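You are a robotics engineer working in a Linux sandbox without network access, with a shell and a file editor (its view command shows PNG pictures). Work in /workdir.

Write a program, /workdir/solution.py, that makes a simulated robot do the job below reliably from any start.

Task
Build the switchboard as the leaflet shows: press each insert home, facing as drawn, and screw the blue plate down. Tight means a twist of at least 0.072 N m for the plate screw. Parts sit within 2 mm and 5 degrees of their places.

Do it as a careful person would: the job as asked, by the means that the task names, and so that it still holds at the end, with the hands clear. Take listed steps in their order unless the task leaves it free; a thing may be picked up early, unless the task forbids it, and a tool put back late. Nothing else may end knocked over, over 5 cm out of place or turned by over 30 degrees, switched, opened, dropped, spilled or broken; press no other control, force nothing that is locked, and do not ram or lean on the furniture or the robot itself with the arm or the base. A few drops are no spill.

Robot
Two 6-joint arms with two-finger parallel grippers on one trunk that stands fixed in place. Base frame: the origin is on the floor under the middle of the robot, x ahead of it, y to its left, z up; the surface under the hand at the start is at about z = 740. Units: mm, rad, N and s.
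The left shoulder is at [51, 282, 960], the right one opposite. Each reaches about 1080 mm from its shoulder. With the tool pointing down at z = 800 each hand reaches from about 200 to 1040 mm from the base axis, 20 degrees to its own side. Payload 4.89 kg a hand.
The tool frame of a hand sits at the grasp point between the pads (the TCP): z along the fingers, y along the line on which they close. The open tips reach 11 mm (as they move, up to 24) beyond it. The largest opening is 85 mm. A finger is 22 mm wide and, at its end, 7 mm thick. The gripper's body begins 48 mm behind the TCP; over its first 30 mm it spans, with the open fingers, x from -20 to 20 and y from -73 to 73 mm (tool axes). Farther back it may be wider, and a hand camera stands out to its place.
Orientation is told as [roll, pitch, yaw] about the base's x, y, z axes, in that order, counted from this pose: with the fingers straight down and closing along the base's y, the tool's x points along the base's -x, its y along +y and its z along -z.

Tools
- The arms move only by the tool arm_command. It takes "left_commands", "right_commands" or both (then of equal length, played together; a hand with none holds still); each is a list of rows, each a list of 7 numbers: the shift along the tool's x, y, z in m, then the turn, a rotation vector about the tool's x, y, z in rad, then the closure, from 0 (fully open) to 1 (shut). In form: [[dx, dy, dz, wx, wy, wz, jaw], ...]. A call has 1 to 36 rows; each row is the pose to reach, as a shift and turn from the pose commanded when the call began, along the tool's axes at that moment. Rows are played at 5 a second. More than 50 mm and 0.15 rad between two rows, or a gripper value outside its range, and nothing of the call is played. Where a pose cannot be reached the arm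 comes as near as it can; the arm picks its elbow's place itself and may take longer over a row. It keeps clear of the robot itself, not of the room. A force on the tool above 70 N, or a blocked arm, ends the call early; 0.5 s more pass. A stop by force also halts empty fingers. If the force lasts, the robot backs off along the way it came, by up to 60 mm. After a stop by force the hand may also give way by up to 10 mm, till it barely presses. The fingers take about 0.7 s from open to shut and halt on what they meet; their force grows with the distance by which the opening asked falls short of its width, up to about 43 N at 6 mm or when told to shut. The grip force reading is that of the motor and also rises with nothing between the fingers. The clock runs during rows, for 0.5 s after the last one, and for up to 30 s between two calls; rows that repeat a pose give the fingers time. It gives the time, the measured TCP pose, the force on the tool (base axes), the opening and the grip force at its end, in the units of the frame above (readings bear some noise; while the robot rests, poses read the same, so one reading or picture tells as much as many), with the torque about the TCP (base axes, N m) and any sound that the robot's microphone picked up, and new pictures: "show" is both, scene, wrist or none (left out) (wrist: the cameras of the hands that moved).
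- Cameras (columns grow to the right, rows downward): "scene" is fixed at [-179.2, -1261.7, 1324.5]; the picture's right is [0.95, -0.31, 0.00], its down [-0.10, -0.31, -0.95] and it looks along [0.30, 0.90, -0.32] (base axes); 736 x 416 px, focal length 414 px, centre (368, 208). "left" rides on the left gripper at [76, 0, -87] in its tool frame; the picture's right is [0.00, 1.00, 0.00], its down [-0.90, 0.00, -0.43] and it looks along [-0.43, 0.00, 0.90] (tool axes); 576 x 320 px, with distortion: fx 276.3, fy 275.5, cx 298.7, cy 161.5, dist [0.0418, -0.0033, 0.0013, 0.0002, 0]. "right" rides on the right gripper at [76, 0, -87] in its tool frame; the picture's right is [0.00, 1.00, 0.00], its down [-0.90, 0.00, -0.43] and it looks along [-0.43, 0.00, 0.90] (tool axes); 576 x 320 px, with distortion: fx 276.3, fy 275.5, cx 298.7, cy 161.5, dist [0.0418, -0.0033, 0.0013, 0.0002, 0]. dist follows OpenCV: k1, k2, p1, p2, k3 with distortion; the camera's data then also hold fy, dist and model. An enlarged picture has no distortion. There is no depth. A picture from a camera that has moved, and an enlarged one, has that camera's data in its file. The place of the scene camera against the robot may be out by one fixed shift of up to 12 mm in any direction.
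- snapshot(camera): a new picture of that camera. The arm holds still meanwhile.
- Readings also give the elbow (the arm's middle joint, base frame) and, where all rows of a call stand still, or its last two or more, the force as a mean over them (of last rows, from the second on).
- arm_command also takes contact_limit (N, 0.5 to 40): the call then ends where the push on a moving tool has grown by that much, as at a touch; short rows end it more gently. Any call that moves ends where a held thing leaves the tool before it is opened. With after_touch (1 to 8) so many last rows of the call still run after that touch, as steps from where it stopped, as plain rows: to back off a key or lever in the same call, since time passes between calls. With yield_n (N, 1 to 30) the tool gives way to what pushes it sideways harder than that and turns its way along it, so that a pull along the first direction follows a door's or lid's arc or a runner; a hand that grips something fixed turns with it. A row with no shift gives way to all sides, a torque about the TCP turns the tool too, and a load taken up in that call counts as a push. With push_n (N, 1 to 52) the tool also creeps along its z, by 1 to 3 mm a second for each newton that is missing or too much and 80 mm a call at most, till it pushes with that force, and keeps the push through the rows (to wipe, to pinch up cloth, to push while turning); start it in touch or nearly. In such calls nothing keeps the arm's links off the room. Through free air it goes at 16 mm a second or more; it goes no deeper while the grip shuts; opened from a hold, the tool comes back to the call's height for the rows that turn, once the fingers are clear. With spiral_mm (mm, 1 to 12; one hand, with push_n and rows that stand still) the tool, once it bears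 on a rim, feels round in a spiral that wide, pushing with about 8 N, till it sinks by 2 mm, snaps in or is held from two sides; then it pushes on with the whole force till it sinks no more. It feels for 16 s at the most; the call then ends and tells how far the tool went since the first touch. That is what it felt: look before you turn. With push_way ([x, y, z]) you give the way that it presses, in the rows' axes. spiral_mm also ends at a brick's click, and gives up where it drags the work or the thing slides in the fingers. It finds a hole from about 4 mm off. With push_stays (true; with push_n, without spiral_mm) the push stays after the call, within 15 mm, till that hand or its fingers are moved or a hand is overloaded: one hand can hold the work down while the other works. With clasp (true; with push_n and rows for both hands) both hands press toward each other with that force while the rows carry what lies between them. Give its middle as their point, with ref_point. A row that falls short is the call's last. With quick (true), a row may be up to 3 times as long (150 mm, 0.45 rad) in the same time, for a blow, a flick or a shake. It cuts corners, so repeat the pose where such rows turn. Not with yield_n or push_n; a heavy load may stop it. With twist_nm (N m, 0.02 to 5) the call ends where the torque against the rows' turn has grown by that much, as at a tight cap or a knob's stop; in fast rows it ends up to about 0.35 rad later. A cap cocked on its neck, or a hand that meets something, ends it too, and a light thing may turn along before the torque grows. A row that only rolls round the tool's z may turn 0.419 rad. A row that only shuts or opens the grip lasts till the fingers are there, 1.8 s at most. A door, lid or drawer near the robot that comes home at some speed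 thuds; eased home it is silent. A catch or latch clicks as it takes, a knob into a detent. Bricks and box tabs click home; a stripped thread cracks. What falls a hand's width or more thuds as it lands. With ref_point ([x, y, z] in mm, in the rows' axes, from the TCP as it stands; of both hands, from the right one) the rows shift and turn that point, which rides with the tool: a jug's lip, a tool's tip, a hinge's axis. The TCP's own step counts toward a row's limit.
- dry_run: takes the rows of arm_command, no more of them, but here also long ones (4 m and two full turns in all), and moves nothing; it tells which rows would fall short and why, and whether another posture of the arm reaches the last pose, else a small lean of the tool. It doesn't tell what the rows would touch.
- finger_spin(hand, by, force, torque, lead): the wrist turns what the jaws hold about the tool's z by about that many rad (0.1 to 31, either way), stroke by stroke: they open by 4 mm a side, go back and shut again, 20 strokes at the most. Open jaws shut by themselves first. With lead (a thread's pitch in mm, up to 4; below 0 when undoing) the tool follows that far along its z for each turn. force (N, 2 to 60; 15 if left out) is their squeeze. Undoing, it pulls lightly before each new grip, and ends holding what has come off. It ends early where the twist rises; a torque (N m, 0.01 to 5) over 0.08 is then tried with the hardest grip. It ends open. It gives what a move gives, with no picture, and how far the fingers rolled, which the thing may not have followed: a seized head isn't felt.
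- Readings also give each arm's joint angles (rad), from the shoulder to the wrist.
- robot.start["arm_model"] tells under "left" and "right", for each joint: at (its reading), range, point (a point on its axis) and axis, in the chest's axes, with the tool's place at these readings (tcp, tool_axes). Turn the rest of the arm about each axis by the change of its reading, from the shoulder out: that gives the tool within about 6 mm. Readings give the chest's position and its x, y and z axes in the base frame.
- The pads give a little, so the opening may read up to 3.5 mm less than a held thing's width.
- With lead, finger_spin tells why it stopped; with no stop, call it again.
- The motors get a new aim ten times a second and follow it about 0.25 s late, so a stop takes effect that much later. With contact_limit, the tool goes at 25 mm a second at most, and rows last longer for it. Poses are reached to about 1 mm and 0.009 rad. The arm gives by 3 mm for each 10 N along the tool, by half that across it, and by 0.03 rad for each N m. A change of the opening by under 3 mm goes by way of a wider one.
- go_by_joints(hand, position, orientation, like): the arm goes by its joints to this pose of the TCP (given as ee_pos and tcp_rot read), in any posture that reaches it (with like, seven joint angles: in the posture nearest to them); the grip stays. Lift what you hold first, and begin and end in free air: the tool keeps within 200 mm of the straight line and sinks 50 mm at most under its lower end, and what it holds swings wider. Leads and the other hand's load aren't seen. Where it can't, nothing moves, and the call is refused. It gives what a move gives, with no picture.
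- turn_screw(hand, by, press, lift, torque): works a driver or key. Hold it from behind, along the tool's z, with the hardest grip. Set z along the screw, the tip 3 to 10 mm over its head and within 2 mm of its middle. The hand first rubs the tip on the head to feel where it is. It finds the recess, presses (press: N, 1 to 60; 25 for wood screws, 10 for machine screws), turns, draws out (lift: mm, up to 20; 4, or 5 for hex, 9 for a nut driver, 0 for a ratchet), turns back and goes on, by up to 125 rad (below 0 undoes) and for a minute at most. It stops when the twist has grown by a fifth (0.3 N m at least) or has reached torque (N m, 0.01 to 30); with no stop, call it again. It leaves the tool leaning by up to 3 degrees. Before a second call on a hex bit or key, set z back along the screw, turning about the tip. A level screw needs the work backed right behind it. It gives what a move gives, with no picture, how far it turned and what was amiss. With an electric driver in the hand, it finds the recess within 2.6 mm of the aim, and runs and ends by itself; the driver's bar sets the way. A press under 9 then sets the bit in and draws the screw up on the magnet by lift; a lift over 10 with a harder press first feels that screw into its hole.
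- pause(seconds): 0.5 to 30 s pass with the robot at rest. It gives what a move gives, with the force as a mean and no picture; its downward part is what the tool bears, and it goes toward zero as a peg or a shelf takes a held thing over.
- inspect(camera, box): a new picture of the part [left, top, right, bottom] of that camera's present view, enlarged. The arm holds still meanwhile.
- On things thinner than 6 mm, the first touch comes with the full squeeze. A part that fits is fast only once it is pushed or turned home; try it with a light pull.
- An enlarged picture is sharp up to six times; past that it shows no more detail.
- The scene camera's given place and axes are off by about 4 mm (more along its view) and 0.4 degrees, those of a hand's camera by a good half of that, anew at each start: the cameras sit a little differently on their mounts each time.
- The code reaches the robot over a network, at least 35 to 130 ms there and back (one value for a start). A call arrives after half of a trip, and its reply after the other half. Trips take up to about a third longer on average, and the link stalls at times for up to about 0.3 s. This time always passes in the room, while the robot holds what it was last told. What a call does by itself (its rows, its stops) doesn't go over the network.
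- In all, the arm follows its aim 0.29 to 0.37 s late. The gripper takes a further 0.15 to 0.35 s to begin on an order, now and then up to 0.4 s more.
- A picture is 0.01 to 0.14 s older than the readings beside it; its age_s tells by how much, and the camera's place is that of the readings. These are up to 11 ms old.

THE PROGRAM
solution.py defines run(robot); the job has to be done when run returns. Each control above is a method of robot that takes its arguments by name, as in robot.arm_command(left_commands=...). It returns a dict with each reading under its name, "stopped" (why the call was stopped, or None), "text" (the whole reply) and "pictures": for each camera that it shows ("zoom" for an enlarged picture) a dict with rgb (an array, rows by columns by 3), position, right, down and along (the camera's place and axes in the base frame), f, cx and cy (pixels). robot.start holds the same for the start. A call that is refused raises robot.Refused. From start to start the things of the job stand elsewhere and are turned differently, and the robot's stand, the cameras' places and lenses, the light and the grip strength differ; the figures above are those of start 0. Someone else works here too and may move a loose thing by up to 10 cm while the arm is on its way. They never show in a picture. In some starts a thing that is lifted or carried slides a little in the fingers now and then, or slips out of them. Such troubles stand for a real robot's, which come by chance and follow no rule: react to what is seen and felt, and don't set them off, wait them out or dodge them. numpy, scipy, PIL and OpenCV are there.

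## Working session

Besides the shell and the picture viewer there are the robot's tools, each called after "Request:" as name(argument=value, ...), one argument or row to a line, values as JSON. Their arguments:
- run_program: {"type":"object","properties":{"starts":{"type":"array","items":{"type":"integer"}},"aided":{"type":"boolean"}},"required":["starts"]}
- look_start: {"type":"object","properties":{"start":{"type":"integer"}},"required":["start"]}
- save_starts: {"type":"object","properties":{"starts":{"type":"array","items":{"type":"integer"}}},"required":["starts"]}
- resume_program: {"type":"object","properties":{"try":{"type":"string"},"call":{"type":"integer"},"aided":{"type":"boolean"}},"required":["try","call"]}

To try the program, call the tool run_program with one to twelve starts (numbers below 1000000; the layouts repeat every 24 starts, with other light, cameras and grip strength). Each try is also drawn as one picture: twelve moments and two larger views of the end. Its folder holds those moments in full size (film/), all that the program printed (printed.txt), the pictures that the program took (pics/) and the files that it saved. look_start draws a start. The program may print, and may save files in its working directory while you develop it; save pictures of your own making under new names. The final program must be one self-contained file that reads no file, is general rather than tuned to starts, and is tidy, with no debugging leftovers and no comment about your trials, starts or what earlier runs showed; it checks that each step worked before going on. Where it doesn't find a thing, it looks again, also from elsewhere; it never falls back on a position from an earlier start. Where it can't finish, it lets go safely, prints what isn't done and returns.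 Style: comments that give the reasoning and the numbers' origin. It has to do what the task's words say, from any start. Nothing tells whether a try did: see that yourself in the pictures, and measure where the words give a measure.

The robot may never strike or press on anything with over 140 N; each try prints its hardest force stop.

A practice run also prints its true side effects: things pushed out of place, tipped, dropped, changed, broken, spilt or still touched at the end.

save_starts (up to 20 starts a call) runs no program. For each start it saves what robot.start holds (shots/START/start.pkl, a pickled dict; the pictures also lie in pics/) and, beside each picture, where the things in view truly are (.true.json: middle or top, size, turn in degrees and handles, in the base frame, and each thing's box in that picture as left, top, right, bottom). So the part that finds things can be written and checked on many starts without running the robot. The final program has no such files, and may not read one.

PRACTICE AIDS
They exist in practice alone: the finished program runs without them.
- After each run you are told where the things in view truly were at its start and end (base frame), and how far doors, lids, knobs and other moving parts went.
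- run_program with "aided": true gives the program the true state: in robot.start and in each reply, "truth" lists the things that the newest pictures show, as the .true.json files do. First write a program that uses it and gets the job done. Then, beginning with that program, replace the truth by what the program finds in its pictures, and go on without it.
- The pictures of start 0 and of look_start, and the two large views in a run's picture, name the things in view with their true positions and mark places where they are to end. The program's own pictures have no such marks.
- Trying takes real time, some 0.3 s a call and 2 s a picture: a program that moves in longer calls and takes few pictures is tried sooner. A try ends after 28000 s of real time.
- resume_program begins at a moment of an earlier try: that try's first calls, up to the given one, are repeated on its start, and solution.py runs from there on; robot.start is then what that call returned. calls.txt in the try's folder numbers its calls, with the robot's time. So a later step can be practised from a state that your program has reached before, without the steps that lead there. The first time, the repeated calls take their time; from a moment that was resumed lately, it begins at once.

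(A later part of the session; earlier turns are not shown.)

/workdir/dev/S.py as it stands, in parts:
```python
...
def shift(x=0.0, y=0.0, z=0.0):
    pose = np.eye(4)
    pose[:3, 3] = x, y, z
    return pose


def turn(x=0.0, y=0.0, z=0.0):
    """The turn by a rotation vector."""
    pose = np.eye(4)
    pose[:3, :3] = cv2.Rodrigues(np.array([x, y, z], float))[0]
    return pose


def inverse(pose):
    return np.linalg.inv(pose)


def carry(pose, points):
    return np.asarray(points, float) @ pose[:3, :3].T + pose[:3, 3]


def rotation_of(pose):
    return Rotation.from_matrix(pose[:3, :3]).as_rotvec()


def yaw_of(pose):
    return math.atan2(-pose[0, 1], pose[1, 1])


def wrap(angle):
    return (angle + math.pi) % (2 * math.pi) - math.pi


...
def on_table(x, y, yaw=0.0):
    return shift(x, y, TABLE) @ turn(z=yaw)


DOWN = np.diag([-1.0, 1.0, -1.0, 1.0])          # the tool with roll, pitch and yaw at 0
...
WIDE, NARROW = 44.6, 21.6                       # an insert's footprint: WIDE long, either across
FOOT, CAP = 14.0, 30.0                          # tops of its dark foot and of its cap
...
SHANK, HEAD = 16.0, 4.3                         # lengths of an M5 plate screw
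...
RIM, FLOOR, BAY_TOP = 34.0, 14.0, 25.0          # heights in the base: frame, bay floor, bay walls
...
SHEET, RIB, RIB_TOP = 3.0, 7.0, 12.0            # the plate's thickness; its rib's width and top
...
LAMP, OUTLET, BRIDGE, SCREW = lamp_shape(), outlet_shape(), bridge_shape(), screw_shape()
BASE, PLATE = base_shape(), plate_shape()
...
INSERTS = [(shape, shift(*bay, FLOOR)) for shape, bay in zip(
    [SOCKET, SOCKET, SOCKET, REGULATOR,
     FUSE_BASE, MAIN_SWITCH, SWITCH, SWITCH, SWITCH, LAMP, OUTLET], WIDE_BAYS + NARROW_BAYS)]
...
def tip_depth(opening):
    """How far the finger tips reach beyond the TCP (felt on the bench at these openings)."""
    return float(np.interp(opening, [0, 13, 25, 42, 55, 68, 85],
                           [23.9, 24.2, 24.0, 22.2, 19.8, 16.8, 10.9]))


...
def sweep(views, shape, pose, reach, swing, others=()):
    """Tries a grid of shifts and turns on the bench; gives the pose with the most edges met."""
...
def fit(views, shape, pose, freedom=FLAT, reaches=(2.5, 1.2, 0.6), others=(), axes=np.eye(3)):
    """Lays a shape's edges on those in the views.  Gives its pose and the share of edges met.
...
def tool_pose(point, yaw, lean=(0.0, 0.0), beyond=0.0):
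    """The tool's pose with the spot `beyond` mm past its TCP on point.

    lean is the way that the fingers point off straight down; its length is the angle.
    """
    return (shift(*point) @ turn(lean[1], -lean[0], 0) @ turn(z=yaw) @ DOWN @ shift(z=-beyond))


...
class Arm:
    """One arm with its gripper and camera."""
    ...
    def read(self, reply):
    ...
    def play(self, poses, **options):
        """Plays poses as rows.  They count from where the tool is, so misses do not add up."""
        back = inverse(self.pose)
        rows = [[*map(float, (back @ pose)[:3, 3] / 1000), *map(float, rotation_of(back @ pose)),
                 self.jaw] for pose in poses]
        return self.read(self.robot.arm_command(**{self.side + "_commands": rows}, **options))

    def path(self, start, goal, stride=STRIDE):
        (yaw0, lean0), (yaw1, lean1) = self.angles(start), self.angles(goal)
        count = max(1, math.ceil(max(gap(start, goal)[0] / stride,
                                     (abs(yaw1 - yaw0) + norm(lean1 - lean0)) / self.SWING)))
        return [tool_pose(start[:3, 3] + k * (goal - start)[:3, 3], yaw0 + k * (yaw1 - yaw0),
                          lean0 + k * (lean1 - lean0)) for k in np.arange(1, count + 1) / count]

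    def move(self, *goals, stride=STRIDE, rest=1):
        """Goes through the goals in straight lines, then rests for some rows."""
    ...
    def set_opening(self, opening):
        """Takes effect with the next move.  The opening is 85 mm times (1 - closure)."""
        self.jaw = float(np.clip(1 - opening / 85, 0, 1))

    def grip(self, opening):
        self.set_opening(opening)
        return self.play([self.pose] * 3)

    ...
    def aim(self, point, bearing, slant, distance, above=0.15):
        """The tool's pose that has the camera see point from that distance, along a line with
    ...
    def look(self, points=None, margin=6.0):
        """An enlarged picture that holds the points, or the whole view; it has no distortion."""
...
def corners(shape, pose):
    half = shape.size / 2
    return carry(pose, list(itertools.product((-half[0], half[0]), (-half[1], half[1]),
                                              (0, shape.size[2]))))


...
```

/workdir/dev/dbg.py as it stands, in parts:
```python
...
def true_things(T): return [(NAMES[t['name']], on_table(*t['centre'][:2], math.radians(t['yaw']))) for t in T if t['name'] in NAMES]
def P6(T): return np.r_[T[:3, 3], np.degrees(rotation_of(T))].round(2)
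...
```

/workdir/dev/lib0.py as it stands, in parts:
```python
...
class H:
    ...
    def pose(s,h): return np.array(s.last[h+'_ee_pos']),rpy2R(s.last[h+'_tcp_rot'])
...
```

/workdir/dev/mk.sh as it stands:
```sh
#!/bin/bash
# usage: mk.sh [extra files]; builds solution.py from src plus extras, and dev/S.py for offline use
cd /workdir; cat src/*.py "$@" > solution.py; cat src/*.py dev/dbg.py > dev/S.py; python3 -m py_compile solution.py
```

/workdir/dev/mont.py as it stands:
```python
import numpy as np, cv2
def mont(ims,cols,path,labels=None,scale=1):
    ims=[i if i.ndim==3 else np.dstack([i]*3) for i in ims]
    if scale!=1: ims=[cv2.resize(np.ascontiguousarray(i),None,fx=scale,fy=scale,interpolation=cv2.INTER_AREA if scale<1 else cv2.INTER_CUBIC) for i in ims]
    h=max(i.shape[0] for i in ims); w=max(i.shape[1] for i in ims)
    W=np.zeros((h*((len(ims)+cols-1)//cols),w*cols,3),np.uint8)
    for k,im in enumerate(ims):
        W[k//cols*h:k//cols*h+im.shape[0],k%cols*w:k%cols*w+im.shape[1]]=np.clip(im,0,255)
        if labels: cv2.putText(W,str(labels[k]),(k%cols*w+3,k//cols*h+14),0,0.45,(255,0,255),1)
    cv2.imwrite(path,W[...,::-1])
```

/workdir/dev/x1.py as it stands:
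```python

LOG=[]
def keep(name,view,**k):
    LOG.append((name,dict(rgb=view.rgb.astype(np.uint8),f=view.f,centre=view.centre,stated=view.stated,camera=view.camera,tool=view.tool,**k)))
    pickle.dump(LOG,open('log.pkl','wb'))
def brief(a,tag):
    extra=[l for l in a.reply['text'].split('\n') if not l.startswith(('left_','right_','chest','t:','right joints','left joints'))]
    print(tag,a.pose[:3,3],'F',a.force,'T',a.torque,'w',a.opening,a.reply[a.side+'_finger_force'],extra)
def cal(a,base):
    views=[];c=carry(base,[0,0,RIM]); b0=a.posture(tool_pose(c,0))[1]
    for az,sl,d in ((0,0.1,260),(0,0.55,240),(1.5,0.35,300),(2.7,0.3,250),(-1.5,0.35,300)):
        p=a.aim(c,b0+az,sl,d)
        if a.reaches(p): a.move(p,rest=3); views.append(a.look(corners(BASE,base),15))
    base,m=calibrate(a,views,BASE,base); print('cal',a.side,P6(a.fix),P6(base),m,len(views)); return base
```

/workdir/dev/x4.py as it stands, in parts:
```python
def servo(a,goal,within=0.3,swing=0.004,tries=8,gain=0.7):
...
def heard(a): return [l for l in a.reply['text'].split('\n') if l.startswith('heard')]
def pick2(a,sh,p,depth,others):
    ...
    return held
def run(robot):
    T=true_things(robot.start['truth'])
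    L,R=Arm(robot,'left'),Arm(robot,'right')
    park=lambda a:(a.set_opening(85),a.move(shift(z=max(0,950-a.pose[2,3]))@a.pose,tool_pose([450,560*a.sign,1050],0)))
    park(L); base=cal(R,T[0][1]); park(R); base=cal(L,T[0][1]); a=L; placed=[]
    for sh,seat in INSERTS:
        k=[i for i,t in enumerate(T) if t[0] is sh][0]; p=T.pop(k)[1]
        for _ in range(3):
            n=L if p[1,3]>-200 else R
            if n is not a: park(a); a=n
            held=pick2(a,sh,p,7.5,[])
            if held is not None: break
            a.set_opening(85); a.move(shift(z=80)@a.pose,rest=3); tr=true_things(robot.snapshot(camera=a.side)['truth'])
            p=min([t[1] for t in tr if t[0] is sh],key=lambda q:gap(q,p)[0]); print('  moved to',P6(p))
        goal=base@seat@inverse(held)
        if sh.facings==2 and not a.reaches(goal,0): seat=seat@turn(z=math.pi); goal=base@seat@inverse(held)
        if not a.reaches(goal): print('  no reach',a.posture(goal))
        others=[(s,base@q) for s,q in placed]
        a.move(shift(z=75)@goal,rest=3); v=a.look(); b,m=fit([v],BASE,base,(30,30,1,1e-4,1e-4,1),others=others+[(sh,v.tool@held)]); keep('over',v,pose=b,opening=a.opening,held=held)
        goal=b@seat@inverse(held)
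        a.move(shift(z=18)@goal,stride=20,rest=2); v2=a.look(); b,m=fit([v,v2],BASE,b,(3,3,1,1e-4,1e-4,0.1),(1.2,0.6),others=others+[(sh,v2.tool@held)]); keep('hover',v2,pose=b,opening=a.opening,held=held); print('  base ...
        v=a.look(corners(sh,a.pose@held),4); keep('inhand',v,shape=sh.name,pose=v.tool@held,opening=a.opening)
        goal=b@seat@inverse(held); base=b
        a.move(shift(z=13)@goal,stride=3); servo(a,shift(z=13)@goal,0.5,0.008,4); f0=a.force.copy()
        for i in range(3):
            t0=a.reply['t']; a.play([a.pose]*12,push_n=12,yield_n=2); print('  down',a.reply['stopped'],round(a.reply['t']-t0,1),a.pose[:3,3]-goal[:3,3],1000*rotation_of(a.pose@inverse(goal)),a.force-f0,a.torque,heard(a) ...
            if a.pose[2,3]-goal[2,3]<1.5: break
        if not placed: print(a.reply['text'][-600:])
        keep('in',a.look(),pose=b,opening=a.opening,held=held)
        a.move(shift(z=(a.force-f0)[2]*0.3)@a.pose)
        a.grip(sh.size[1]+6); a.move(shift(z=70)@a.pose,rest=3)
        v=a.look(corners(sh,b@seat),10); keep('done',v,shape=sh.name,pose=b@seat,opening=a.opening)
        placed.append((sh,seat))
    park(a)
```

View /workdir/runs/011_start1/film.png

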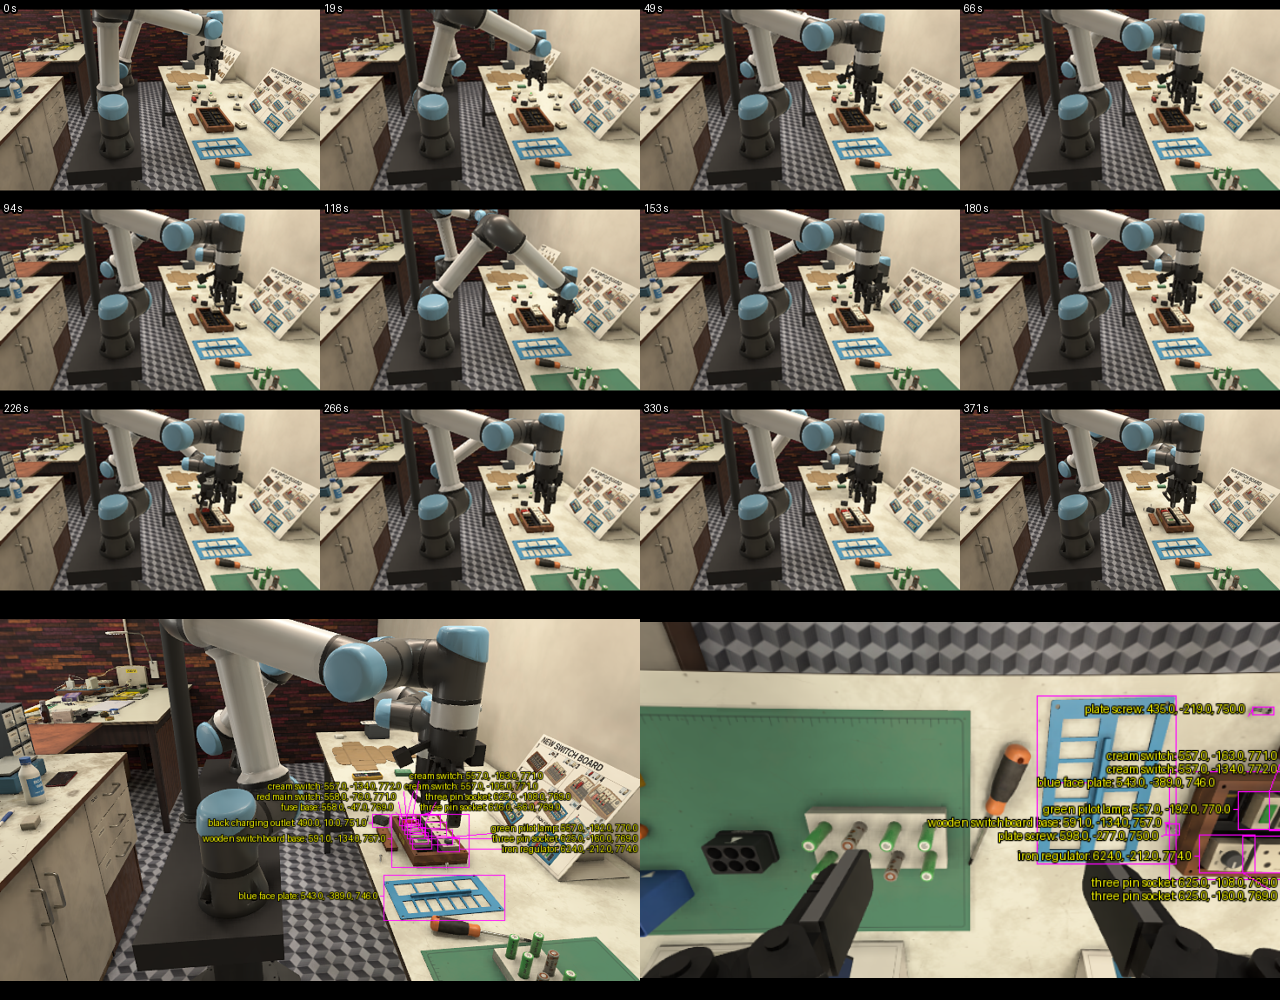

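```bash
cd /workdir && python3 - <<'EOF'
s=open('dev/x4.py').read()
open('dev/x4h.py','w').write(s[:s.index('def run(')]+'''
def resumed(robot,n,fixes):
    st=pickle.load(open('/workdir/shots/%d/start.pkl'%n,'rb')); now=robot.start
    class P:
        start=st
        def __getattr__(s,k): return getattr(robot,k)
    arms=[Arm(P(),'left'),Arm(P(),'right')]
    for a,f in zip(arms,fixes):
        a.fix=shift(*f[:3])@turn(*np.radians(f[3:])); a.read(now); a.jaw=1.0 if now[a.side+'_finger_force']>5 else 1-a.opening/85
    return arms
FIX1=([-2.27,3.78,7.26,-0.04,-0.16,0.38],[-2.65,-0.22,-1.99,0.04,0.17,-0.16])
park=lambda a:(a.set_opening(85),a.move(shift(z=max(0,950-a.pose[2,3]))@a.pose,tool_pose([450,560*a.sign,1050],0)))
def rest_of(r): return [l for l in r['text'].split('\\n') if not l.startswith(('left_','right_','chest','t:','right joints','left joints'))]
''')
EOF
cat > dev/x5.py <<'EOF'
def run(robot):
    L,R=resumed(robot,1,FIX1); a=L
    base=on_table(591.7,-134.6,math.radians(-90.9)); placed=INSERTS[:10]
    others=[(s,base@q) for s,q in placed]
    # regrip and press the second cream switch
    g=tool_pose(carry(base@INSERTS[7][1],[0,0,CAP-7.5]),yaw_of(base),beyond=tip_depth(WIDE)); a.set_opening(52)
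    a.move(shift(z=60)@a.pose,shift(z=60)@g,shift(z=12)@g); a.move(g,stride=4); a.grip(0); a.play([a.pose]*12,push_n=12,yield_n=2); print(a.pose[:3,3]-g[:3,3],a.force,heard(a)); a.grip(51); a.move(shift(z=70)@a.pose)
    held=pick2(a,BRIDGE,on_table(855,160,math.radians(150)),7.5,[]); sh=BRIDGE; seat=INSERTS[11][1]
    goal=base@seat@inverse(held)
    a.move(shift(z=60)@goal,rest=3); v=a.look(); b,m=fit([v],BASE,base,(30,30,1,1e-4,1e-4,1),others=others+[(sh,v.tool@held)]); keep('over',v); print(P6(b),m)
    goal=b@seat@inverse(held); a.move(shift(z=16)@goal,stride=8); servo(a,shift(z=16)@goal,0.5,0.008,4); keep('hover',a.look())
    for i in range(3):
        a.play([a.pose]*12,push_n=12,yield_n=2); print('  down',a.pose[:3,3]-goal[:3,3],a.force,heard(a))
    keep('in',a.look()); a.grip(38); a.move(shift(z=70)@a.pose,rest=3); keep('done',a.look(corners(sh,b@seat),15)); park(a)
    a=R; plate=on_table(543,-389,math.radians(1))
    views=[]
    for bearing,slant in (0,0.1),(1.2,0.3):
        a.move(a.aim(plate[:3,3],bearing,slant,250),rest=3); views.append(a.look(corners(PLATE,plate),10)); keep('plate',views[-1])
    plate=sweep(views,PLATE,plate,4,0.03); plate,m=fit(views,PLATE,plate,(30,30,1,1e-4,1e-4,1)); print('plate',P6(plate),m)
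    g=tool_pose(carry(plate,[0,0,RIB_TOP-6.5]),yaw_of(plate),beyond=tip_depth(RIB)); a.set_opening(14)
    a.move(shift(z=30)@g); a.move(g,stride=6,rest=2); servo(a,g,0.5,0.006,5); a.grip(0); print('grip',a.opening,a.force,a.torque)
    v=a.look(); q,m=fit([v],PLATE,plate,(2,2,0.5,1e-4,1e-4,0.03),(1.5,0.8,0.4)); held=inverse(v.tool)@q; print('held',P6(held@DOWN),m); keep('pgrip',v,pose=q,opening=a.opening)
    a.move(shift(z=75)@a.pose,stride=15,rest=3); print(a.force,a.torque)
    v=a.look(); q,m=fit([v],PLATE,v.tool@held,(2,2,2,0.05,0.05,0.03),(2.5,1.2,0.6)); held=inverse(v.tool)@q; print('held',P6(held@DOWN),m); keep('plift',v,pose=q,opening=a.opening)
    seat=shift(z=RIM); goal=base@seat@inverse(held)
    a.move(shift(z=40)@goal,stride=25,rest=3); others=[(s,base@q) for s,q in INSERTS if s is not OUTLET]
    v=a.look(); q,m=fit([v],PLATE,v.tool@held,(2,2,2,0.05,0.05,0.03),(2.5,1.2,0.6),others=others+[(BASE,base)]); print('held',P6(inverse(v.tool)@q@DOWN),m); keep('pover',v,pose=q,opening=a.opening)
    b,m=fit([v],BASE,base,(3,3,1,1e-4,1e-4,0.03),others=others+[(PLATE,q)]); print('base',P6(b),m)
    goal=b@seat@inverse(held)
    a.move(shift(z=21)@goal,stride=8,rest=2); servo(a,shift(z=21)@goal,0.4,0.004,8); keep('phover',a.look(),opening=a.opening)
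    a.move(shift(z=13)@goal,stride=3,rest=2); servo(a,shift(z=13)@goal,0.4,0.004,8)
    for i in range(4):
        a.play([a.pose]*12,push_n=6,yield_n=1); print('  down',a.pose[:3,3]-goal[:3,3],1000*rotation_of(a.pose@inverse(goal)),a.force,a.torque,heard(a))
    keep('pin',a.look(),opening=a.opening)
    a.grip(10.5); print(a.opening,a.force); a.move(shift(z=120)@a.pose,rest=3); keep('pdone',a.look(),opening=a.opening)
EOF
dev/mk.sh dev/dbg.py dev/x1.py dev/x4h.py dev/x5.py
```

```text
(no output)
```

Request:
resume_program(
  try="011_start1",
  call=263,
  aided=true,
)

```text
start 1: the program crashed; ended at 403 s after 17 calls; force stops 0; side effects: none; picture: runs/012_start1/film.png
truly, at the start (base frame, mm): wooden switchboard base middle [592.0, -133.0, 757.0], turned -91.0 degrees; blue face plate middle [543.0, -389.0, 746.0], turned 1.0 degrees; three pin socket middle [682.0, 158.0, 755.0], turned -177.0 degrees; three pin socket middle [609.0, 305.0, 755.0], turned -45.0 degrees; three pin socket middle [722.0, -217.0, 755.0], turned 103.0 degrees; iron regulator middle [799.0, 10.0, 759.0], turned -22.0 degrees; fuse base middle [664.0, 26.0, 755.0], turned -78.0 degrees; red main switch middle [550.0, 158.0, 757.0], turned 6.0 degrees; cream switch middle [909.0, 206.0, 757.0], turned -12.0 degrees; cream switch middle [841.0, 208.0, 757.0], turned 100.0 degrees; cream switch middle [575.0, 221.0, 757.0], turned -94.0 degrees; green pilot lamp middle [695.0, 230.0, 756.0], turned 152.0 degrees; black charging outlet middle [605.0, 93.0, 755.0], turned -114.0 degrees; white fuse bridge middle [855.0, 160.0, 752.0], turned 150.0 degrees; plate screw middle [598.0, -277.0, 750.0], turned -112.0 degrees; plate screw middle [512.0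, 82.0, 750.0], turned -143.0 degrees
truly, at the end (base frame, mm): wooden switchboard base middle [585.0, -133.0, 757.0], turned -91.0 degrees; blue face plate middle [543.0, -389.0, 746.0], turned 1.0 degrees; three pin socket middle [620.0, -56.0, 769.0], turned -91.0 degrees; three pin socket middle [620.0, -108.0, 769.0], turned -90.0 degrees; three pin socket middle [619.0, -160.0, 769.0], turned -91.0 degrees; iron regulator middle [618.0, -212.0, 774.0], turned -91.0 degrees; fuse base middle [552.0, -46.0, 769.0], turned -91.0 degrees; red main switch middle [552.0, -75.0, 771.0], turned -91.0 degrees; cream switch middle [551.0, -102.0, 775.0], turned -91.0 degrees; cream switch middle [852.0, 210.0, 757.0], turned 101.0 degrees; cream switch middle [555.0, -162.0, 776.0], turned -91.0 degrees; green pilot lamp middle [554.0, -191.0, 775.0], turned -91.0 degrees; black charging outlet middle [552.0, -224.0, 777.0], turned -85.0 degrees; white fuse bridge middle [547.0, -29.0, 789.0], turned 89.0 degrees; plate screw middle [598.0, -277.0, 750.0], turned -112.0 degrees; plate screw middle [435.0, -219.0, 750.0], turned 25.0 degrees
[ -0.8    0.67 -20.42] [ 0.6 -0.7 12.6] []
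part fuse bridge [855.04 160.19 742.09  -0.    -0.   150.03] 0.863013698630137
  servo (0.28, 4) 32.0   held seen [  0.15  -0.08  40.75  -0.07   0.36 179.8 ] 0.5733333333333334
Traceback (most recent call last):
  File "solution.py", line 776, in run
    a.move(shift(z=60)@goal,rest=3); v=a.look(); b,m=fit([v],BASE,base,(30,30,1,1e-4,1e-4,1),others=others+[(sh,v.tool@held)]); keep('over',v); print(P6(b),m)
    ~~~~~~^^^^^^^^^^^^^^^^^^^^^^^^^
  File "solution.py", line 601, in move
    raise Trouble(f"the {self.side} arm stopped short ({stopped})")
<run_path>.Trouble: the left arm stopped short (stopped in row 18 (left hand): the held thing left the tool; the commanded pose is now the measured one)
```

```bash
cd /workdir && python3 - <<'EOF'
s4=open('dev/x4.py').read(); s5=open('dev/x5.py').read()
run4=s4[s4.index('def run('):]
run4=run4.replace("""    park=lambda a:(a.set_opening(85),a.move(shift(z=max(0,950-a.pose[2,3]))@a.pose,tool_pose([450,560*a.sign,1050],0)))\n""","")
run4=run4.replace("T=true_things(robot.start['truth'])","T=true_things(__import__('json').load(open('/workdir/shots/1/pics/000_scene.true.json'))['things'])")
run4=run4.replace("if a.pose[2,3]-goal[2,3]<1.5: break","if heard(a): break").replace("        if not placed: print(a.reply['text'][-600:])\n","")
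run4=run4.replace("shift(z=13)@goal","shift(z=14)@goal").replace("a.move(shift(z=75)@goal,rest=3)","a.move(shift(z=50)@goal,rest=3,stride=25)")
run4=run4.replace("def run(robot):","def run0(robot):")
pl=s5[s5.index("    a=R; plate"):].replace(" if s is not OUTLET","")
open('dev/x6.py','w').write(run4+pl+'''
    print('SCREWS'); base=b; seatp=base@shift(z=RIM)
    for (x,y),hole in (((598,-277),(114,66)),((435,-219),(114,-66))):
        p=on_table(x,y); views=[]; a.set_opening(40)
        for yaw in 0,1.4:
            a.move(shift(z=max(0,860-a.pose[2,3]))@a.pose,tool_pose([x,y,830],yaw),rest=3); views.append(a.look(corners(SCREW,p),10)); keep('screw',views[-1],opening=a.opening)
        p=sweep(views,SCREW,p,4,0); p,m=fit(views,SCREW,p,(30,30,1,1e-4,1e-4,1e-4)); print('screw',P6(p),m)
        yaw=yaw_of(base)+math.atan2(hole[1],hole[0]); yaw=wrap(2*yaw)/2
        g=tool_pose(carry(p,[0,0,SHANK+0.3]),yaw,beyond=tip_depth(9)); a.set_opening(18)
        a.move(shift(z=40)@g,shift(z=12)@g); a.move(g,stride=4,rest=2); servo(a,g,0.5,0.05,5); keep('sat',a.look(corners(SCREW,p),8),opening=a.opening); a.grip(0); print('grip',a.opening,a.force)
        v=a.look(corners(SCREW,p),8); q,m=fit([v],SCREW,p,(2,2,0.3,1e-4,1e-4,1e-4),(1.5,0.8,0.4)); held=inverse(v.tool)@q; print('held',P6(held@DOWN)[:3],m); keep('sgrip',v,pose=q,opening=a.opening)
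        a.move(shift(z=65)@a.pose,stride=20)
        tip=carry(base,[*hole,RIM+SHEET]); goal=shift(*(tip-(a.pose@held)[:3,3]))@a.pose
        a.move(shift(z=28)@goal,stride=25,rest=3); v=a.look(); keep('sover',v,opening=a.opening)
        seatp,m=fit([v],PLATE,seatp,(3,3,1,1e-4,1e-4,0.03),others=others+[(BASE,base)]); print('plate in base',P6(inverse(base)@seatp),m)
        tip=carry(seatp,[*hole,SHEET]); goal=shift(*(tip-(a.pose@held)[:3,3]))@a.pose
        a.move(shift(z=2.5)@goal,stride=6,rest=2); servo(a,shift(z=2.5)@goal,0.3,0.05,10); keep('shover',a.look([tip,tip+[0,0,22]],10),opening=a.opening)
        for i in range(3):
            a.play([a.pose]*8,push_n=4,yield_n=1); print('  down',a.pose[:3,3]-goal[:3,3],a.force,heard(a))
        keep('sin',a.look([tip,tip+[0,0,22]],10),opening=a.opening)
        for i in range(9):
            t0=a.reply['t']; a.read(robot.finger_spin(hand=a.side,by=12.6,lead=0.8,force=20,torque=0.1)); print('  spin',round(a.reply['t']-t0),a.pose[:3,3]-goal[:3,3],round(yaw_of(a.pose)-yaw,2),a.opening,a.force,a.torque,rest_of(a.reply))
            keep('spin',a.look([tip,tip+[0,0,22]],10),opening=a.opening)
            if a.pose[2,3]-goal[2,3]<-12.5: break
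        a.set_opening(14); a.move(shift(z=70)@a.pose,rest=3); keep('sdone',a.look([tip,tip+[0,0,22]],20),opening=a.opening)
    park(a)
def run(robot):
    import io,contextlib,traceback
    with open('out.txt','w') as f, contextlib.redirect_stdout(f):
        try: run0(robot)
        except Exception: traceback.print_exc(file=f)
    print(open('out.txt').read()[-200:])
''')
import json; print(json.load(open('/workdir/shots/1/pics/000_scene.true.json')).keys())
EOF
dev/mk.sh dev/dbg.py dev/x1.py dev/x4h.py dev/x6.py
```

```text
dict_keys(['time_s', 'things'])
```

Request:
run_program(
  starts=[25,49,73],
  aided=true,
)

```text
start 25: the program ran to its end; ended at 420 s after 307 calls; force stops 0; side effects: none; picture: runs/013_start25/film.png
truly, at the start (base frame, mm): wooden switchboard base middle [592.0, -133.0, 757.0], turned -91.0 degrees; blue face plate middle [543.0, -389.0, 746.0], turned 1.0 degrees; three pin socket middle [682.0, 158.0, 755.0], turned -177.0 degrees; three pin socket middle [609.0, 305.0, 755.0], turned -45.0 degrees; three pin socket middle [722.0, -217.0, 755.0], turned 103.0 degrees; iron regulator middle [799.0, 10.0, 759.0], turned -22.0 degrees; fuse base middle [664.0, 26.0, 755.0], turned -78.0 degrees; red main switch middle [550.0, 158.0, 757.0], turned 6.0 degrees; cream switch middle [909.0, 206.0, 757.0], turned -12.0 degrees; cream switch middle [841.0, 208.0, 757.0], turned 100.0 degrees; cream switch middle [575.0, 221.0, 757.0], turned -94.0 degrees; green pilot lamp middle [695.0, 230.0, 756.0], turned 152.0 degrees; black charging outlet middle [605.0, 93.0, 755.0], turned -114.0 degrees; white fuse bridge middle [855.0, 160.0, 752.0], turned 150.0 degrees; plate screw middle [598.0, -277.0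, 750.0], turned -112.0 degrees; plate screw middle [512.0, 82.0, 750.0], turned -143.0 degrees
truly, at the end (base frame, mm): wooden switchboard base middle [590.0, -134.0, 757.0], turned -90.0 degrees; blue face plate middle [543.0, -389.0, 746.0], turned 1.0 degrees; three pin socket middle [624.0, -56.0, 769.0], turned -90.0 degrees; three pin socket middle [624.0, -108.0, 769.0], turned -90.0 degrees; three pin socket middle [624.0, -160.0, 769.0], turned -90.0 degrees; iron regulator middle [624.0, -212.0, 774.0], turned -90.0 degrees; fuse base middle [556.0, -47.0, 769.0], turned -90.0 degrees; red main switch middle [556.0, -76.0, 771.0], turned -90.0 degrees; cream switch middle [556.0, -105.0, 771.0], turned -90.0 degrees; cream switch middle [556.0, -134.0, 771.0], turned -91.0 degrees; cream switch middle [556.0, -163.0, 771.0], turned -90.0 degrees; green pilot lamp middle [556.0, -192.0, 770.0], turned -91.0 degrees; black charging outlet middle [599.0, 63.0, 755.0], turned -112.0 degrees; white fuse bridge middle [855.0, 160.0, 752.0], turned 150.0 degrees; plate screw middle [598.0, -277.0, 750.0], turned -112.0 degrees; plate screw middle [512.0, 82.0, 750.0], turned -143.0 degrees
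the {self.side} arm stopped short ({stopped})")
<run_path>.Trouble: the left arm stopped short (stopped in row 8 (left hand): the held thing left the tool; the commanded pose is now the measured one)

start 49: the program ran to its end; ended at 649 s after 398 calls; force stops 0; side effects: none; picture: runs/013_start49/film.png
truly, at the start (base frame, mm): wooden switchboard base middle [592.0, -133.0, 757.0], turned -91.0 degrees; blue face plate middle [543.0, -389.0, 746.0], turned 1.0 degrees; three pin socket middle [682.0, 158.0, 755.0], turned -177.0 degrees; three pin socket middle [609.0, 305.0, 755.0], turned -45.0 degrees; three pin socket middle [722.0, -217.0, 755.0], turned 103.0 degrees; iron regulator middle [799.0, 10.0, 759.0], turned -22.0 degrees; fuse base middle [664.0, 26.0, 755.0], turned -78.0 degrees; red main switch middle [550.0, 158.0, 757.0], turned 6.0 degrees; cream switch middle [909.0, 206.0, 757.0], turned -12.0 degrees; cream switch middle [841.0, 208.0, 757.0], turned 100.0 degrees; cream switch middle [575.0, 221.0, 757.0], turned -94.0 degrees; green pilot lamp middle [695.0, 230.0, 756.0], turned 152.0 degrees; black charging outlet middle [605.0, 93.0, 755.0], turned -114.0 degrees; white fuse bridge middle [855.0, 160.0, 752.0], turned 150.0 degrees; plate screw middle [598.0, -277.0, 750.0], turned -112.0 degrees; plate screw middle [512.0, 82.0, 750.0], turned -143.0 degrees
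truly, at the end (base frame, mm): wooden switchboard base middle [587.0, -128.0, 757.0], turned -92.0 degrees; blue face plate middle [587.0, -128.0, 780.0], turned -92.0 degrees; three pin socket middle [623.0, -51.0, 769.0], turned -91.0 degrees; three pin socket middle [621.0, -103.0, 769.0], turned -92.0 degrees; three pin socket middle [620.0, -155.0, 769.0], turned -92.0 degrees; iron regulator middle [618.0, -207.0, 774.0], turned -92.0 degrees; red main switch middle [554.0, -69.0, 771.0], turned -92.0 degrees; cream switch middle [553.0, -98.0, 771.0], turned -92.0 degrees; cream switch middle [553.0, -127.0, 771.0], turned -92.0 degrees; cream switch middle [552.0, -156.0, 771.0], turned -92.0 degrees; green pilot lamp middle [551.0, -185.0, 770.0], turned -92.0 degrees; black charging outlet middle [550.0, -214.0, 769.0], turned -92.0 degrees; white fuse bridge middle [555.0, -40.0, 784.0], turned -92.0 degrees; plate screw middle [649.0, -244.0, 774.0], turned -122.0 degrees; plate screw middle [484.0, -356.0, 743.0], turned 130.0 degrees; screw rack middle [480.0, -105.0, 746.0], turned -90.0 degrees
e {self.side} arm stopped short ({stopped})")
<run_path>.Trouble: the right arm stopped short (stopped in row 3 (right hand): the held thing left the tool; the commanded pose is now the measured one)

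start 73: the program ran to its end; ended at 589 s after 396 calls; force stops 0; side effects: none; picture: runs/013_start73/film.png
truly, at the start (base frame, mm): wooden switchboard base middle [592.0, -133.0, 757.0], turned -91.0 degrees; blue face plate middle [543.0, -389.0, 746.0], turned 1.0 degrees; three pin socket middle [682.0, 158.0, 755.0], turned -177.0 degrees; three pin socket middle [609.0, 305.0, 755.0], turned -45.0 degrees; three pin socket middle [722.0, -217.0, 755.0], turned 103.0 degrees; iron regulator middle [799.0, 10.0, 759.0], turned -22.0 degrees; fuse base middle [664.0, 26.0, 755.0], turned -78.0 degrees; red main switch middle [550.0, 158.0, 757.0], turned 6.0 degrees; cream switch middle [909.0, 206.0, 757.0], turned -12.0 degrees; cream switch middle [841.0, 208.0, 757.0], turned 100.0 degrees; cream switch middle [575.0, 221.0, 757.0], turned -94.0 degrees; green pilot lamp middle [695.0, 230.0, 756.0], turned 152.0 degrees; black charging outlet middle [605.0, 93.0, 755.0], turned -114.0 degrees; white fuse bridge middle [855.0, 160.0, 752.0], turned 150.0 degrees; plate screw middle [598.0, -277.0, 750.0], turned -112.0 degrees; plate screw middle [512.0, 82.0, 750.0], turned -143.0 degrees
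truly, at the end (base frame, mm): wooden switchboard base middle [591.0, -129.0, 757.0], turned -91.0 degrees; blue face plate middle [592.0, -129.0, 780.0], turned -91.0 degrees; three pin socket middle [627.0, -52.0, 769.0], turned -91.0 degrees; three pin socket middle [626.0, -104.0, 769.0], turned -91.0 degrees; iron regulator middle [624.0, -208.0, 774.0], turned -91.0 degrees; fuse base middle [559.0, -42.0, 769.0], turned -91.0 degrees; cream switch middle [558.0, -100.0, 771.0], turned -91.0 degrees; cream switch middle [557.0, -129.0, 771.0], turned -91.0 degrees; cream switch middle [557.0, -158.0, 771.0], turned -91.0 degrees; green pilot lamp middle [557.0, -187.0, 770.0], turned -91.0 degrees; black charging outlet middle [556.0, -216.0, 769.0], turned -91.0 degrees; white fuse bridge middle [559.0, -42.0, 784.0], turned -89.0 degrees; plate screw middle [435.0, -219.0, 750.0], turned 25.0 degrees; screw rack middle [480.0, -105.0, 746.0], turned -90.0 degrees; cross screwdriver middle [574.0, -534.0, 755.0], turned -19.0 degrees; yellow phone middle [530.0, 415.0, 748.0], turned -178.0 degrees
e {self.side} arm stopped short ({stopped})")
<run_path>.Trouble: the right arm stopped short (stopped in row 3 (right hand): the held thing left the tool; the commanded pose is now the measured one)
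```

```bash
cd /workdir && for s in 49 73; do grep -c snap runs/013_start$s/out.txt; grep "down" runs/013_start$s/out.txt | grep -v snap | head -0; sed -n '/part fuse bridge/,$p' runs/013_start$s/out.txt | grep -v "^  File\|^    " | cut -c1-330; done; grep -h "down" runs/013_start*/out.txt | grep -v snap | grep None | cut -c1-120
```

```text
12
part fuse bridge [854.74 162.13 741.22  -0.    -0.   150.12] 0.7945205479452054
  servo (0.59, -1) 31.8   held seen [  -0.81   -0.02   41.75   -0.54   -0.14 -179.92] 0.5657894736842105
  base [ 589.35 -127.32  739.74    0.      0.01  -90.71] 0.9464285714285714
  servo (0.47, -2)   down None 3.2 [-0.13 -0.53  0.31] [-2.16 -0.44 -4.87] [ 1.5  0.2 10.3] [0.08 0.09 0.03] ['heard: snap']
plate [ 542.44 -388.38  741.14    0.      0.      1.56] 0.9434447300771208
  servo (0.48, 4) grip 7.6 [-1.6  0.1  6.7] [ 0.02  0.23 -0.04]
held [ 0.19  0.59 29.36  0.08  0.22 -0.28] 0.9958847736625515
[-0.8 -0.5 -0.7] [-0.03 -0.02 -0.03]
held [ 0.22  0.61 29.26  0.11  0.37 -0.29] 0.9
held [ 0.26  0.49 29.18  0.17  0.29 -0.25] 0.7956521739130434
base [ 589.04 -127.32  739.75    0.      0.01  -90.42] 0.9444444444444444
  servo (0.28, -2)   servo (0.26, -2)   down [0.92 0.15 1.58] [ 3.3  -0.26  2.03] [ 0.3 -0.8  4.7] [ 0.05  0.02 -0.01] []
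  down [0.92 0.15 1.58] [ 3.3  -0.26  2.03] [-1.8 -1.1  5.2] [-0.04  0.   -0.04] []
  down [0.92 0.15 1.58] [ 3.3  -0.26  2.03] [-1.8 -0.6  6.9] [ 0.01  0.05 -0.01] []
  down [0.92 0.15 1.58] [ 3.3  -0.26  2.03] [-0.9 -0.9  5.9] [0.08 0.05 0.03] []
9.4 [ 0.6 -0.5  1.2]
SCREWS
screw [ 597.87 -276.28  739.49   -0.     -0.     -0.  ] 0.711864406779661
  servo (0.08, 1) grip 8.9 [ 0.6  0.3 -0.1]
held [-0.46  0.38 40.12] 0.5
plate in base [ 0.53 -0.01 34.96 -0.   -0.    0.03] 0.8536585365853658
  servo (0.45, 0)   down [ 0.01  0.19 -8.61] [-0.3  0.2  0.9] []
  down [ -0.19  -0.01 -12.21] [-0.3  0.3  2.8] []
  down [ -0.29  -0.01 -12.21] [1.2 3.  2.1] []
  spin 52 [ -4.79  -1.01 -13.01] -0.03 14.4 [-0.7  0.5  0.3] [ 0.01 -0.04  0.01] ['fingers rolled: 12.601', 'strokes: 6']
screw [ 434.39 -218.14  740.88    0.     -0.      0.  ] 0.9327731092436975
  servo (0.06, 0) grip 8.9 [ 0.1 -1.   0.1]
held [ 1.24  0.16 40.93] 0.49122807017543857
plate in base [ 0.19 -2.84 34.77 -0.   -0.   -0.37] 0.6
Traceback (most recent call last):
<run_path>.Trouble: the right arm stopped short (stopped in row 3 (right hand): the held thing left the tool; the commanded pose is now the measured one)
12
part fuse bridge [853.78 162.46 738.44  -0.     0.   150.27] 0.410958904109589
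  servo (0.45, -4) 31.9   held seen [  -0.93   -0.14   41.05   -0.15   -0.22 -178.08] 0.12658227848101267
  base [ 592.65 -129.12  741.1    -0.     -0.    -90.82] 0.972972972972973
  servo (0.6, 2)   down None 3.1 [-0.57 -1.25  5.76] [-3.46 -8.62  3.9 ] [-3.2 -1.6 12.6] [-0.01 -0.11 -0.12] []
  down None 3.2 [-0.87 -1.65 -3.84] [3.3  2.52 3.9 ] [-1.2  1.6 13.1] [ 0.06 -0.02 -0.15] ['heard: snap']
plate [ 543.16 -388.88  741.03    0.     -0.      1.01] 0.9699828473413379
  servo (0.3, 0) grip 8.0 [-1.   0.2  1.5] [-0.05  0.1   0.06]
held [ 0.93  0.67 28.91  0.04  0.16  0.15] 0.9920634920634921
[-0.7  0.  -0.6] [ 0.   -0.01  0.02]
held [ 0.94  0.71 28.91  0.19  0.34  0.26] 0.879245283018868
held [ 1.05  0.68 28.68  0.25  0.19  0.31] 0.8755186721991701
base [ 591.51 -129.1   740.88   -0.     -0.    -91.17] 1.0
  servo (0.35, 1)   servo (0.35, 2)   down [ 0.61 -0.15  0.31] [ 0.91 -1.71  3.77] [1.9 0.8 3.7] [-0.13  0.08  0.02] []
  down [ 0.71 -0.25  0.31] [-2.96  6.35 -1.29] [-1.   2.8  4.9] [0.02 0.05 0.  ] []
  down [ 0.71 -0.25  0.31] [-2.96  6.35 -0.29] [-0.9 -0.6  4.3] [ 0.15 -0.05  0.08] []
  down [ 0.71 -0.25  0.31] [-2.96  6.35 -0.29] [-1.   0.6  5. ] [-0.14 -0.03 -0.01] []
9.4 [ 0.8 -0.1  0.2]
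SCREWS
screw [ 598.09 -278.88  741.44   -0.      0.      0.  ] 0.6065573770491803
  servo (0.45, 4) grip 8.8 [-0.4 -0.7  0.2]
held [ 0.48  0.7  39.86] 0.3333333333333333
plate in base [-0.2   1.27 33.99 -0.   -0.   -0.02] 0.9107142857142857
  servo (0.15, 0)   down [-0.6   0.2   0.67] [ 1.6 -0.3  3.1] []
  down [-0.5   0.3   0.67] [-0.8 -1.   5.6] []
  down [-0.5   0.2   0.67] [-1.   0.4  2.8] []
  spin 2 [-0.9   0.2  -0.63] 0.01 0.0 [-1.1  0.  -0.1] [0.   0.01 0.02] ['fingers rolled: 0.0', 'strokes: 0', 'stopped: the grip shut on nothing']
  spin 2 [-0.8   0.3  -0.53] 0.01 0.0 [-0.5  0.6  0.9] [0.   0.03 0.01] ['fingers rolled: 0.0', 'strokes: 0', 'stopped: the jaws are shut, and hold nothing']
  spin 2 [-0.7   0.2  -0.53] 0.01 0.0 [-0.3 -0.9  0.3] [-0.01  0.02 -0.02] ['fingers rolled: 0.0', 'strokes: 0', 'stopped: the jaws are shut, and hold nothing']
  spin 2 [-0.7   0.3  -0.53] 0.01 0.0 [-0.7 -0.1 -0.3] [-0.02  0.    0.  ] ['fingers rolled: 0.0', 'strokes: 0', 'stopped: the jaws are shut, and hold nothing']
  spin 2 [-0.7   0.3  -0.53] 0.01 0.0 [ 1.  -0.6 -0.1] [0.   0.02 0.02] ['fingers rolled: 0.0', 'strokes: 0', 'stopped: the jaws are shut, and hold nothing']
  spin 2 [-0.7   0.3  -0.53] 0.01 0.0 [ 0.7  0.1 -0.1] [ 0.   -0.04  0.  ] ['fingers rolled: 0.0', 'strokes: 0', 'stopped: the jaws are shut, and hold nothing']
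  spin 2 [-0.7   0.3  -0.53] 0.01 0.0 [-0.1  0.5  0.6] [-0.01  0.01  0.02] ['fingers rolled: 0.0', 'strokes: 0', 'stopped: the jaws are shut, and hold nothing']
  spin 2 [-0.7   0.3  -0.53] 0.01 0.0 [-0.9  1.1  0.9] [0.01 0.02 0.02] ['fingers rolled: 0.0', 'strokes: 0', 'stopped: the jaws are shut, and hold nothing']
  spin 2 [-0.7   0.2  -0.53] 0.01 0.0 [-0.3  0.2  0. ] [0.   0.02 0.01] ['fingers rolled: 0.0', 'strokes: 0', 'stopped: the jaws are shut, and hold nothing']
screw [ 434.76 -218.48  741.64   -0.     -0.     -0.  ] 0.9508196721311475
  servo (0.18, 1) grip 0.0 [-1.6  0.   3.8]
held [ 0.78  0.7  42.19] 0.0
Traceback (most recent call last):
<run_path>.Trouble: the right arm stopped short (stopped in row 3 (right hand): the held thing left the tool; the commanded pose is now the measured one)
  servo (0.43, -7)   down None 3.1 [0.71 0.48 6.86] [-0.09  4.76  3.61] [ 2.7  1.9 11.6] [0.04 0.06 0.02] []
  servo (0.77, -2)   down None 3.2 [-1.29 -0.84  2.33] [-3.15 -0.57 -2.89] [-0.4 -2.7  1. ] [-0.14  0.03  0.01] []
  servo (0.39, 5)   down None 3.1 [-1.66  1.04  7.62] [ 0.05 -2.64  0.03] [-2.9  3.2 10.5] [ 0.05 -0.04  0.06] []
  servo (0.24, -3)   down None 3.1 [-0.97 -0.96  1.67] [-6.04  4.48  0.58] [ 0.9 -4.3  0.1] [-0.12 -0.01 -0.02] []
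  servo (0.62, -4)   down None 3.1 [-0.34 -1.59  6.67] [ 1.93 -0.97 -1.55] [-2.1 -2.3 12.2] [0.06 0.06 0.11] []
  servo (0.44, -3)   down None 3.1 [-0.46  0.31  7.82] [ 1.64 -6.58  0.5 ] [-2.6  1.8 12.8] [ 0.03 -0.01 -0.08] []
  servo (0.44, 2)   down None 3.2 [-0.64  0.25  8.04] [-0.53 -5.22 -1.54] [-2.7  3.2 11.9] [0.01 0.02 0.01] []
  servo (0.49, 2)   down None 3.2 [0.13 1.21 5.94] [-1.72 -0.44 -2.06] [-0.5  2.  11.2] [ 0.05 -0.1  -0.01] []
  servo (0.6, 2)   down None 3.1 [-0.57 -1.25  5.76] [-3.46 -8.62  3.9 ] [-3.2 -1.6 12.6] [-0.01 -0.11 -0.12] []
```

```bash
cd /workdir && python3 -c "
import pickle,sys
sys.path.insert(0,'dev')
from mont import mont
ims=[];lab=[]
for s in 49,73:
    L=pickle.load(open('runs/013_start%d/log.pkl'%s,'rb'))
    k=[i for i,l in enumerate(L) if l[0]=='pgrip'][0]
    L=[l for l in L[k:] if l[0] not in('plift',)]
    L=L[:18] if s==49 else L[4:13]+L[-3:]
    ims+=[l[1]['rgb'] for l in L]; lab+=[l[0] for l in L]
mont(ims,6,'v/a.png',labels=lab,scale=0.55)
"
```

```text
(no output)
```

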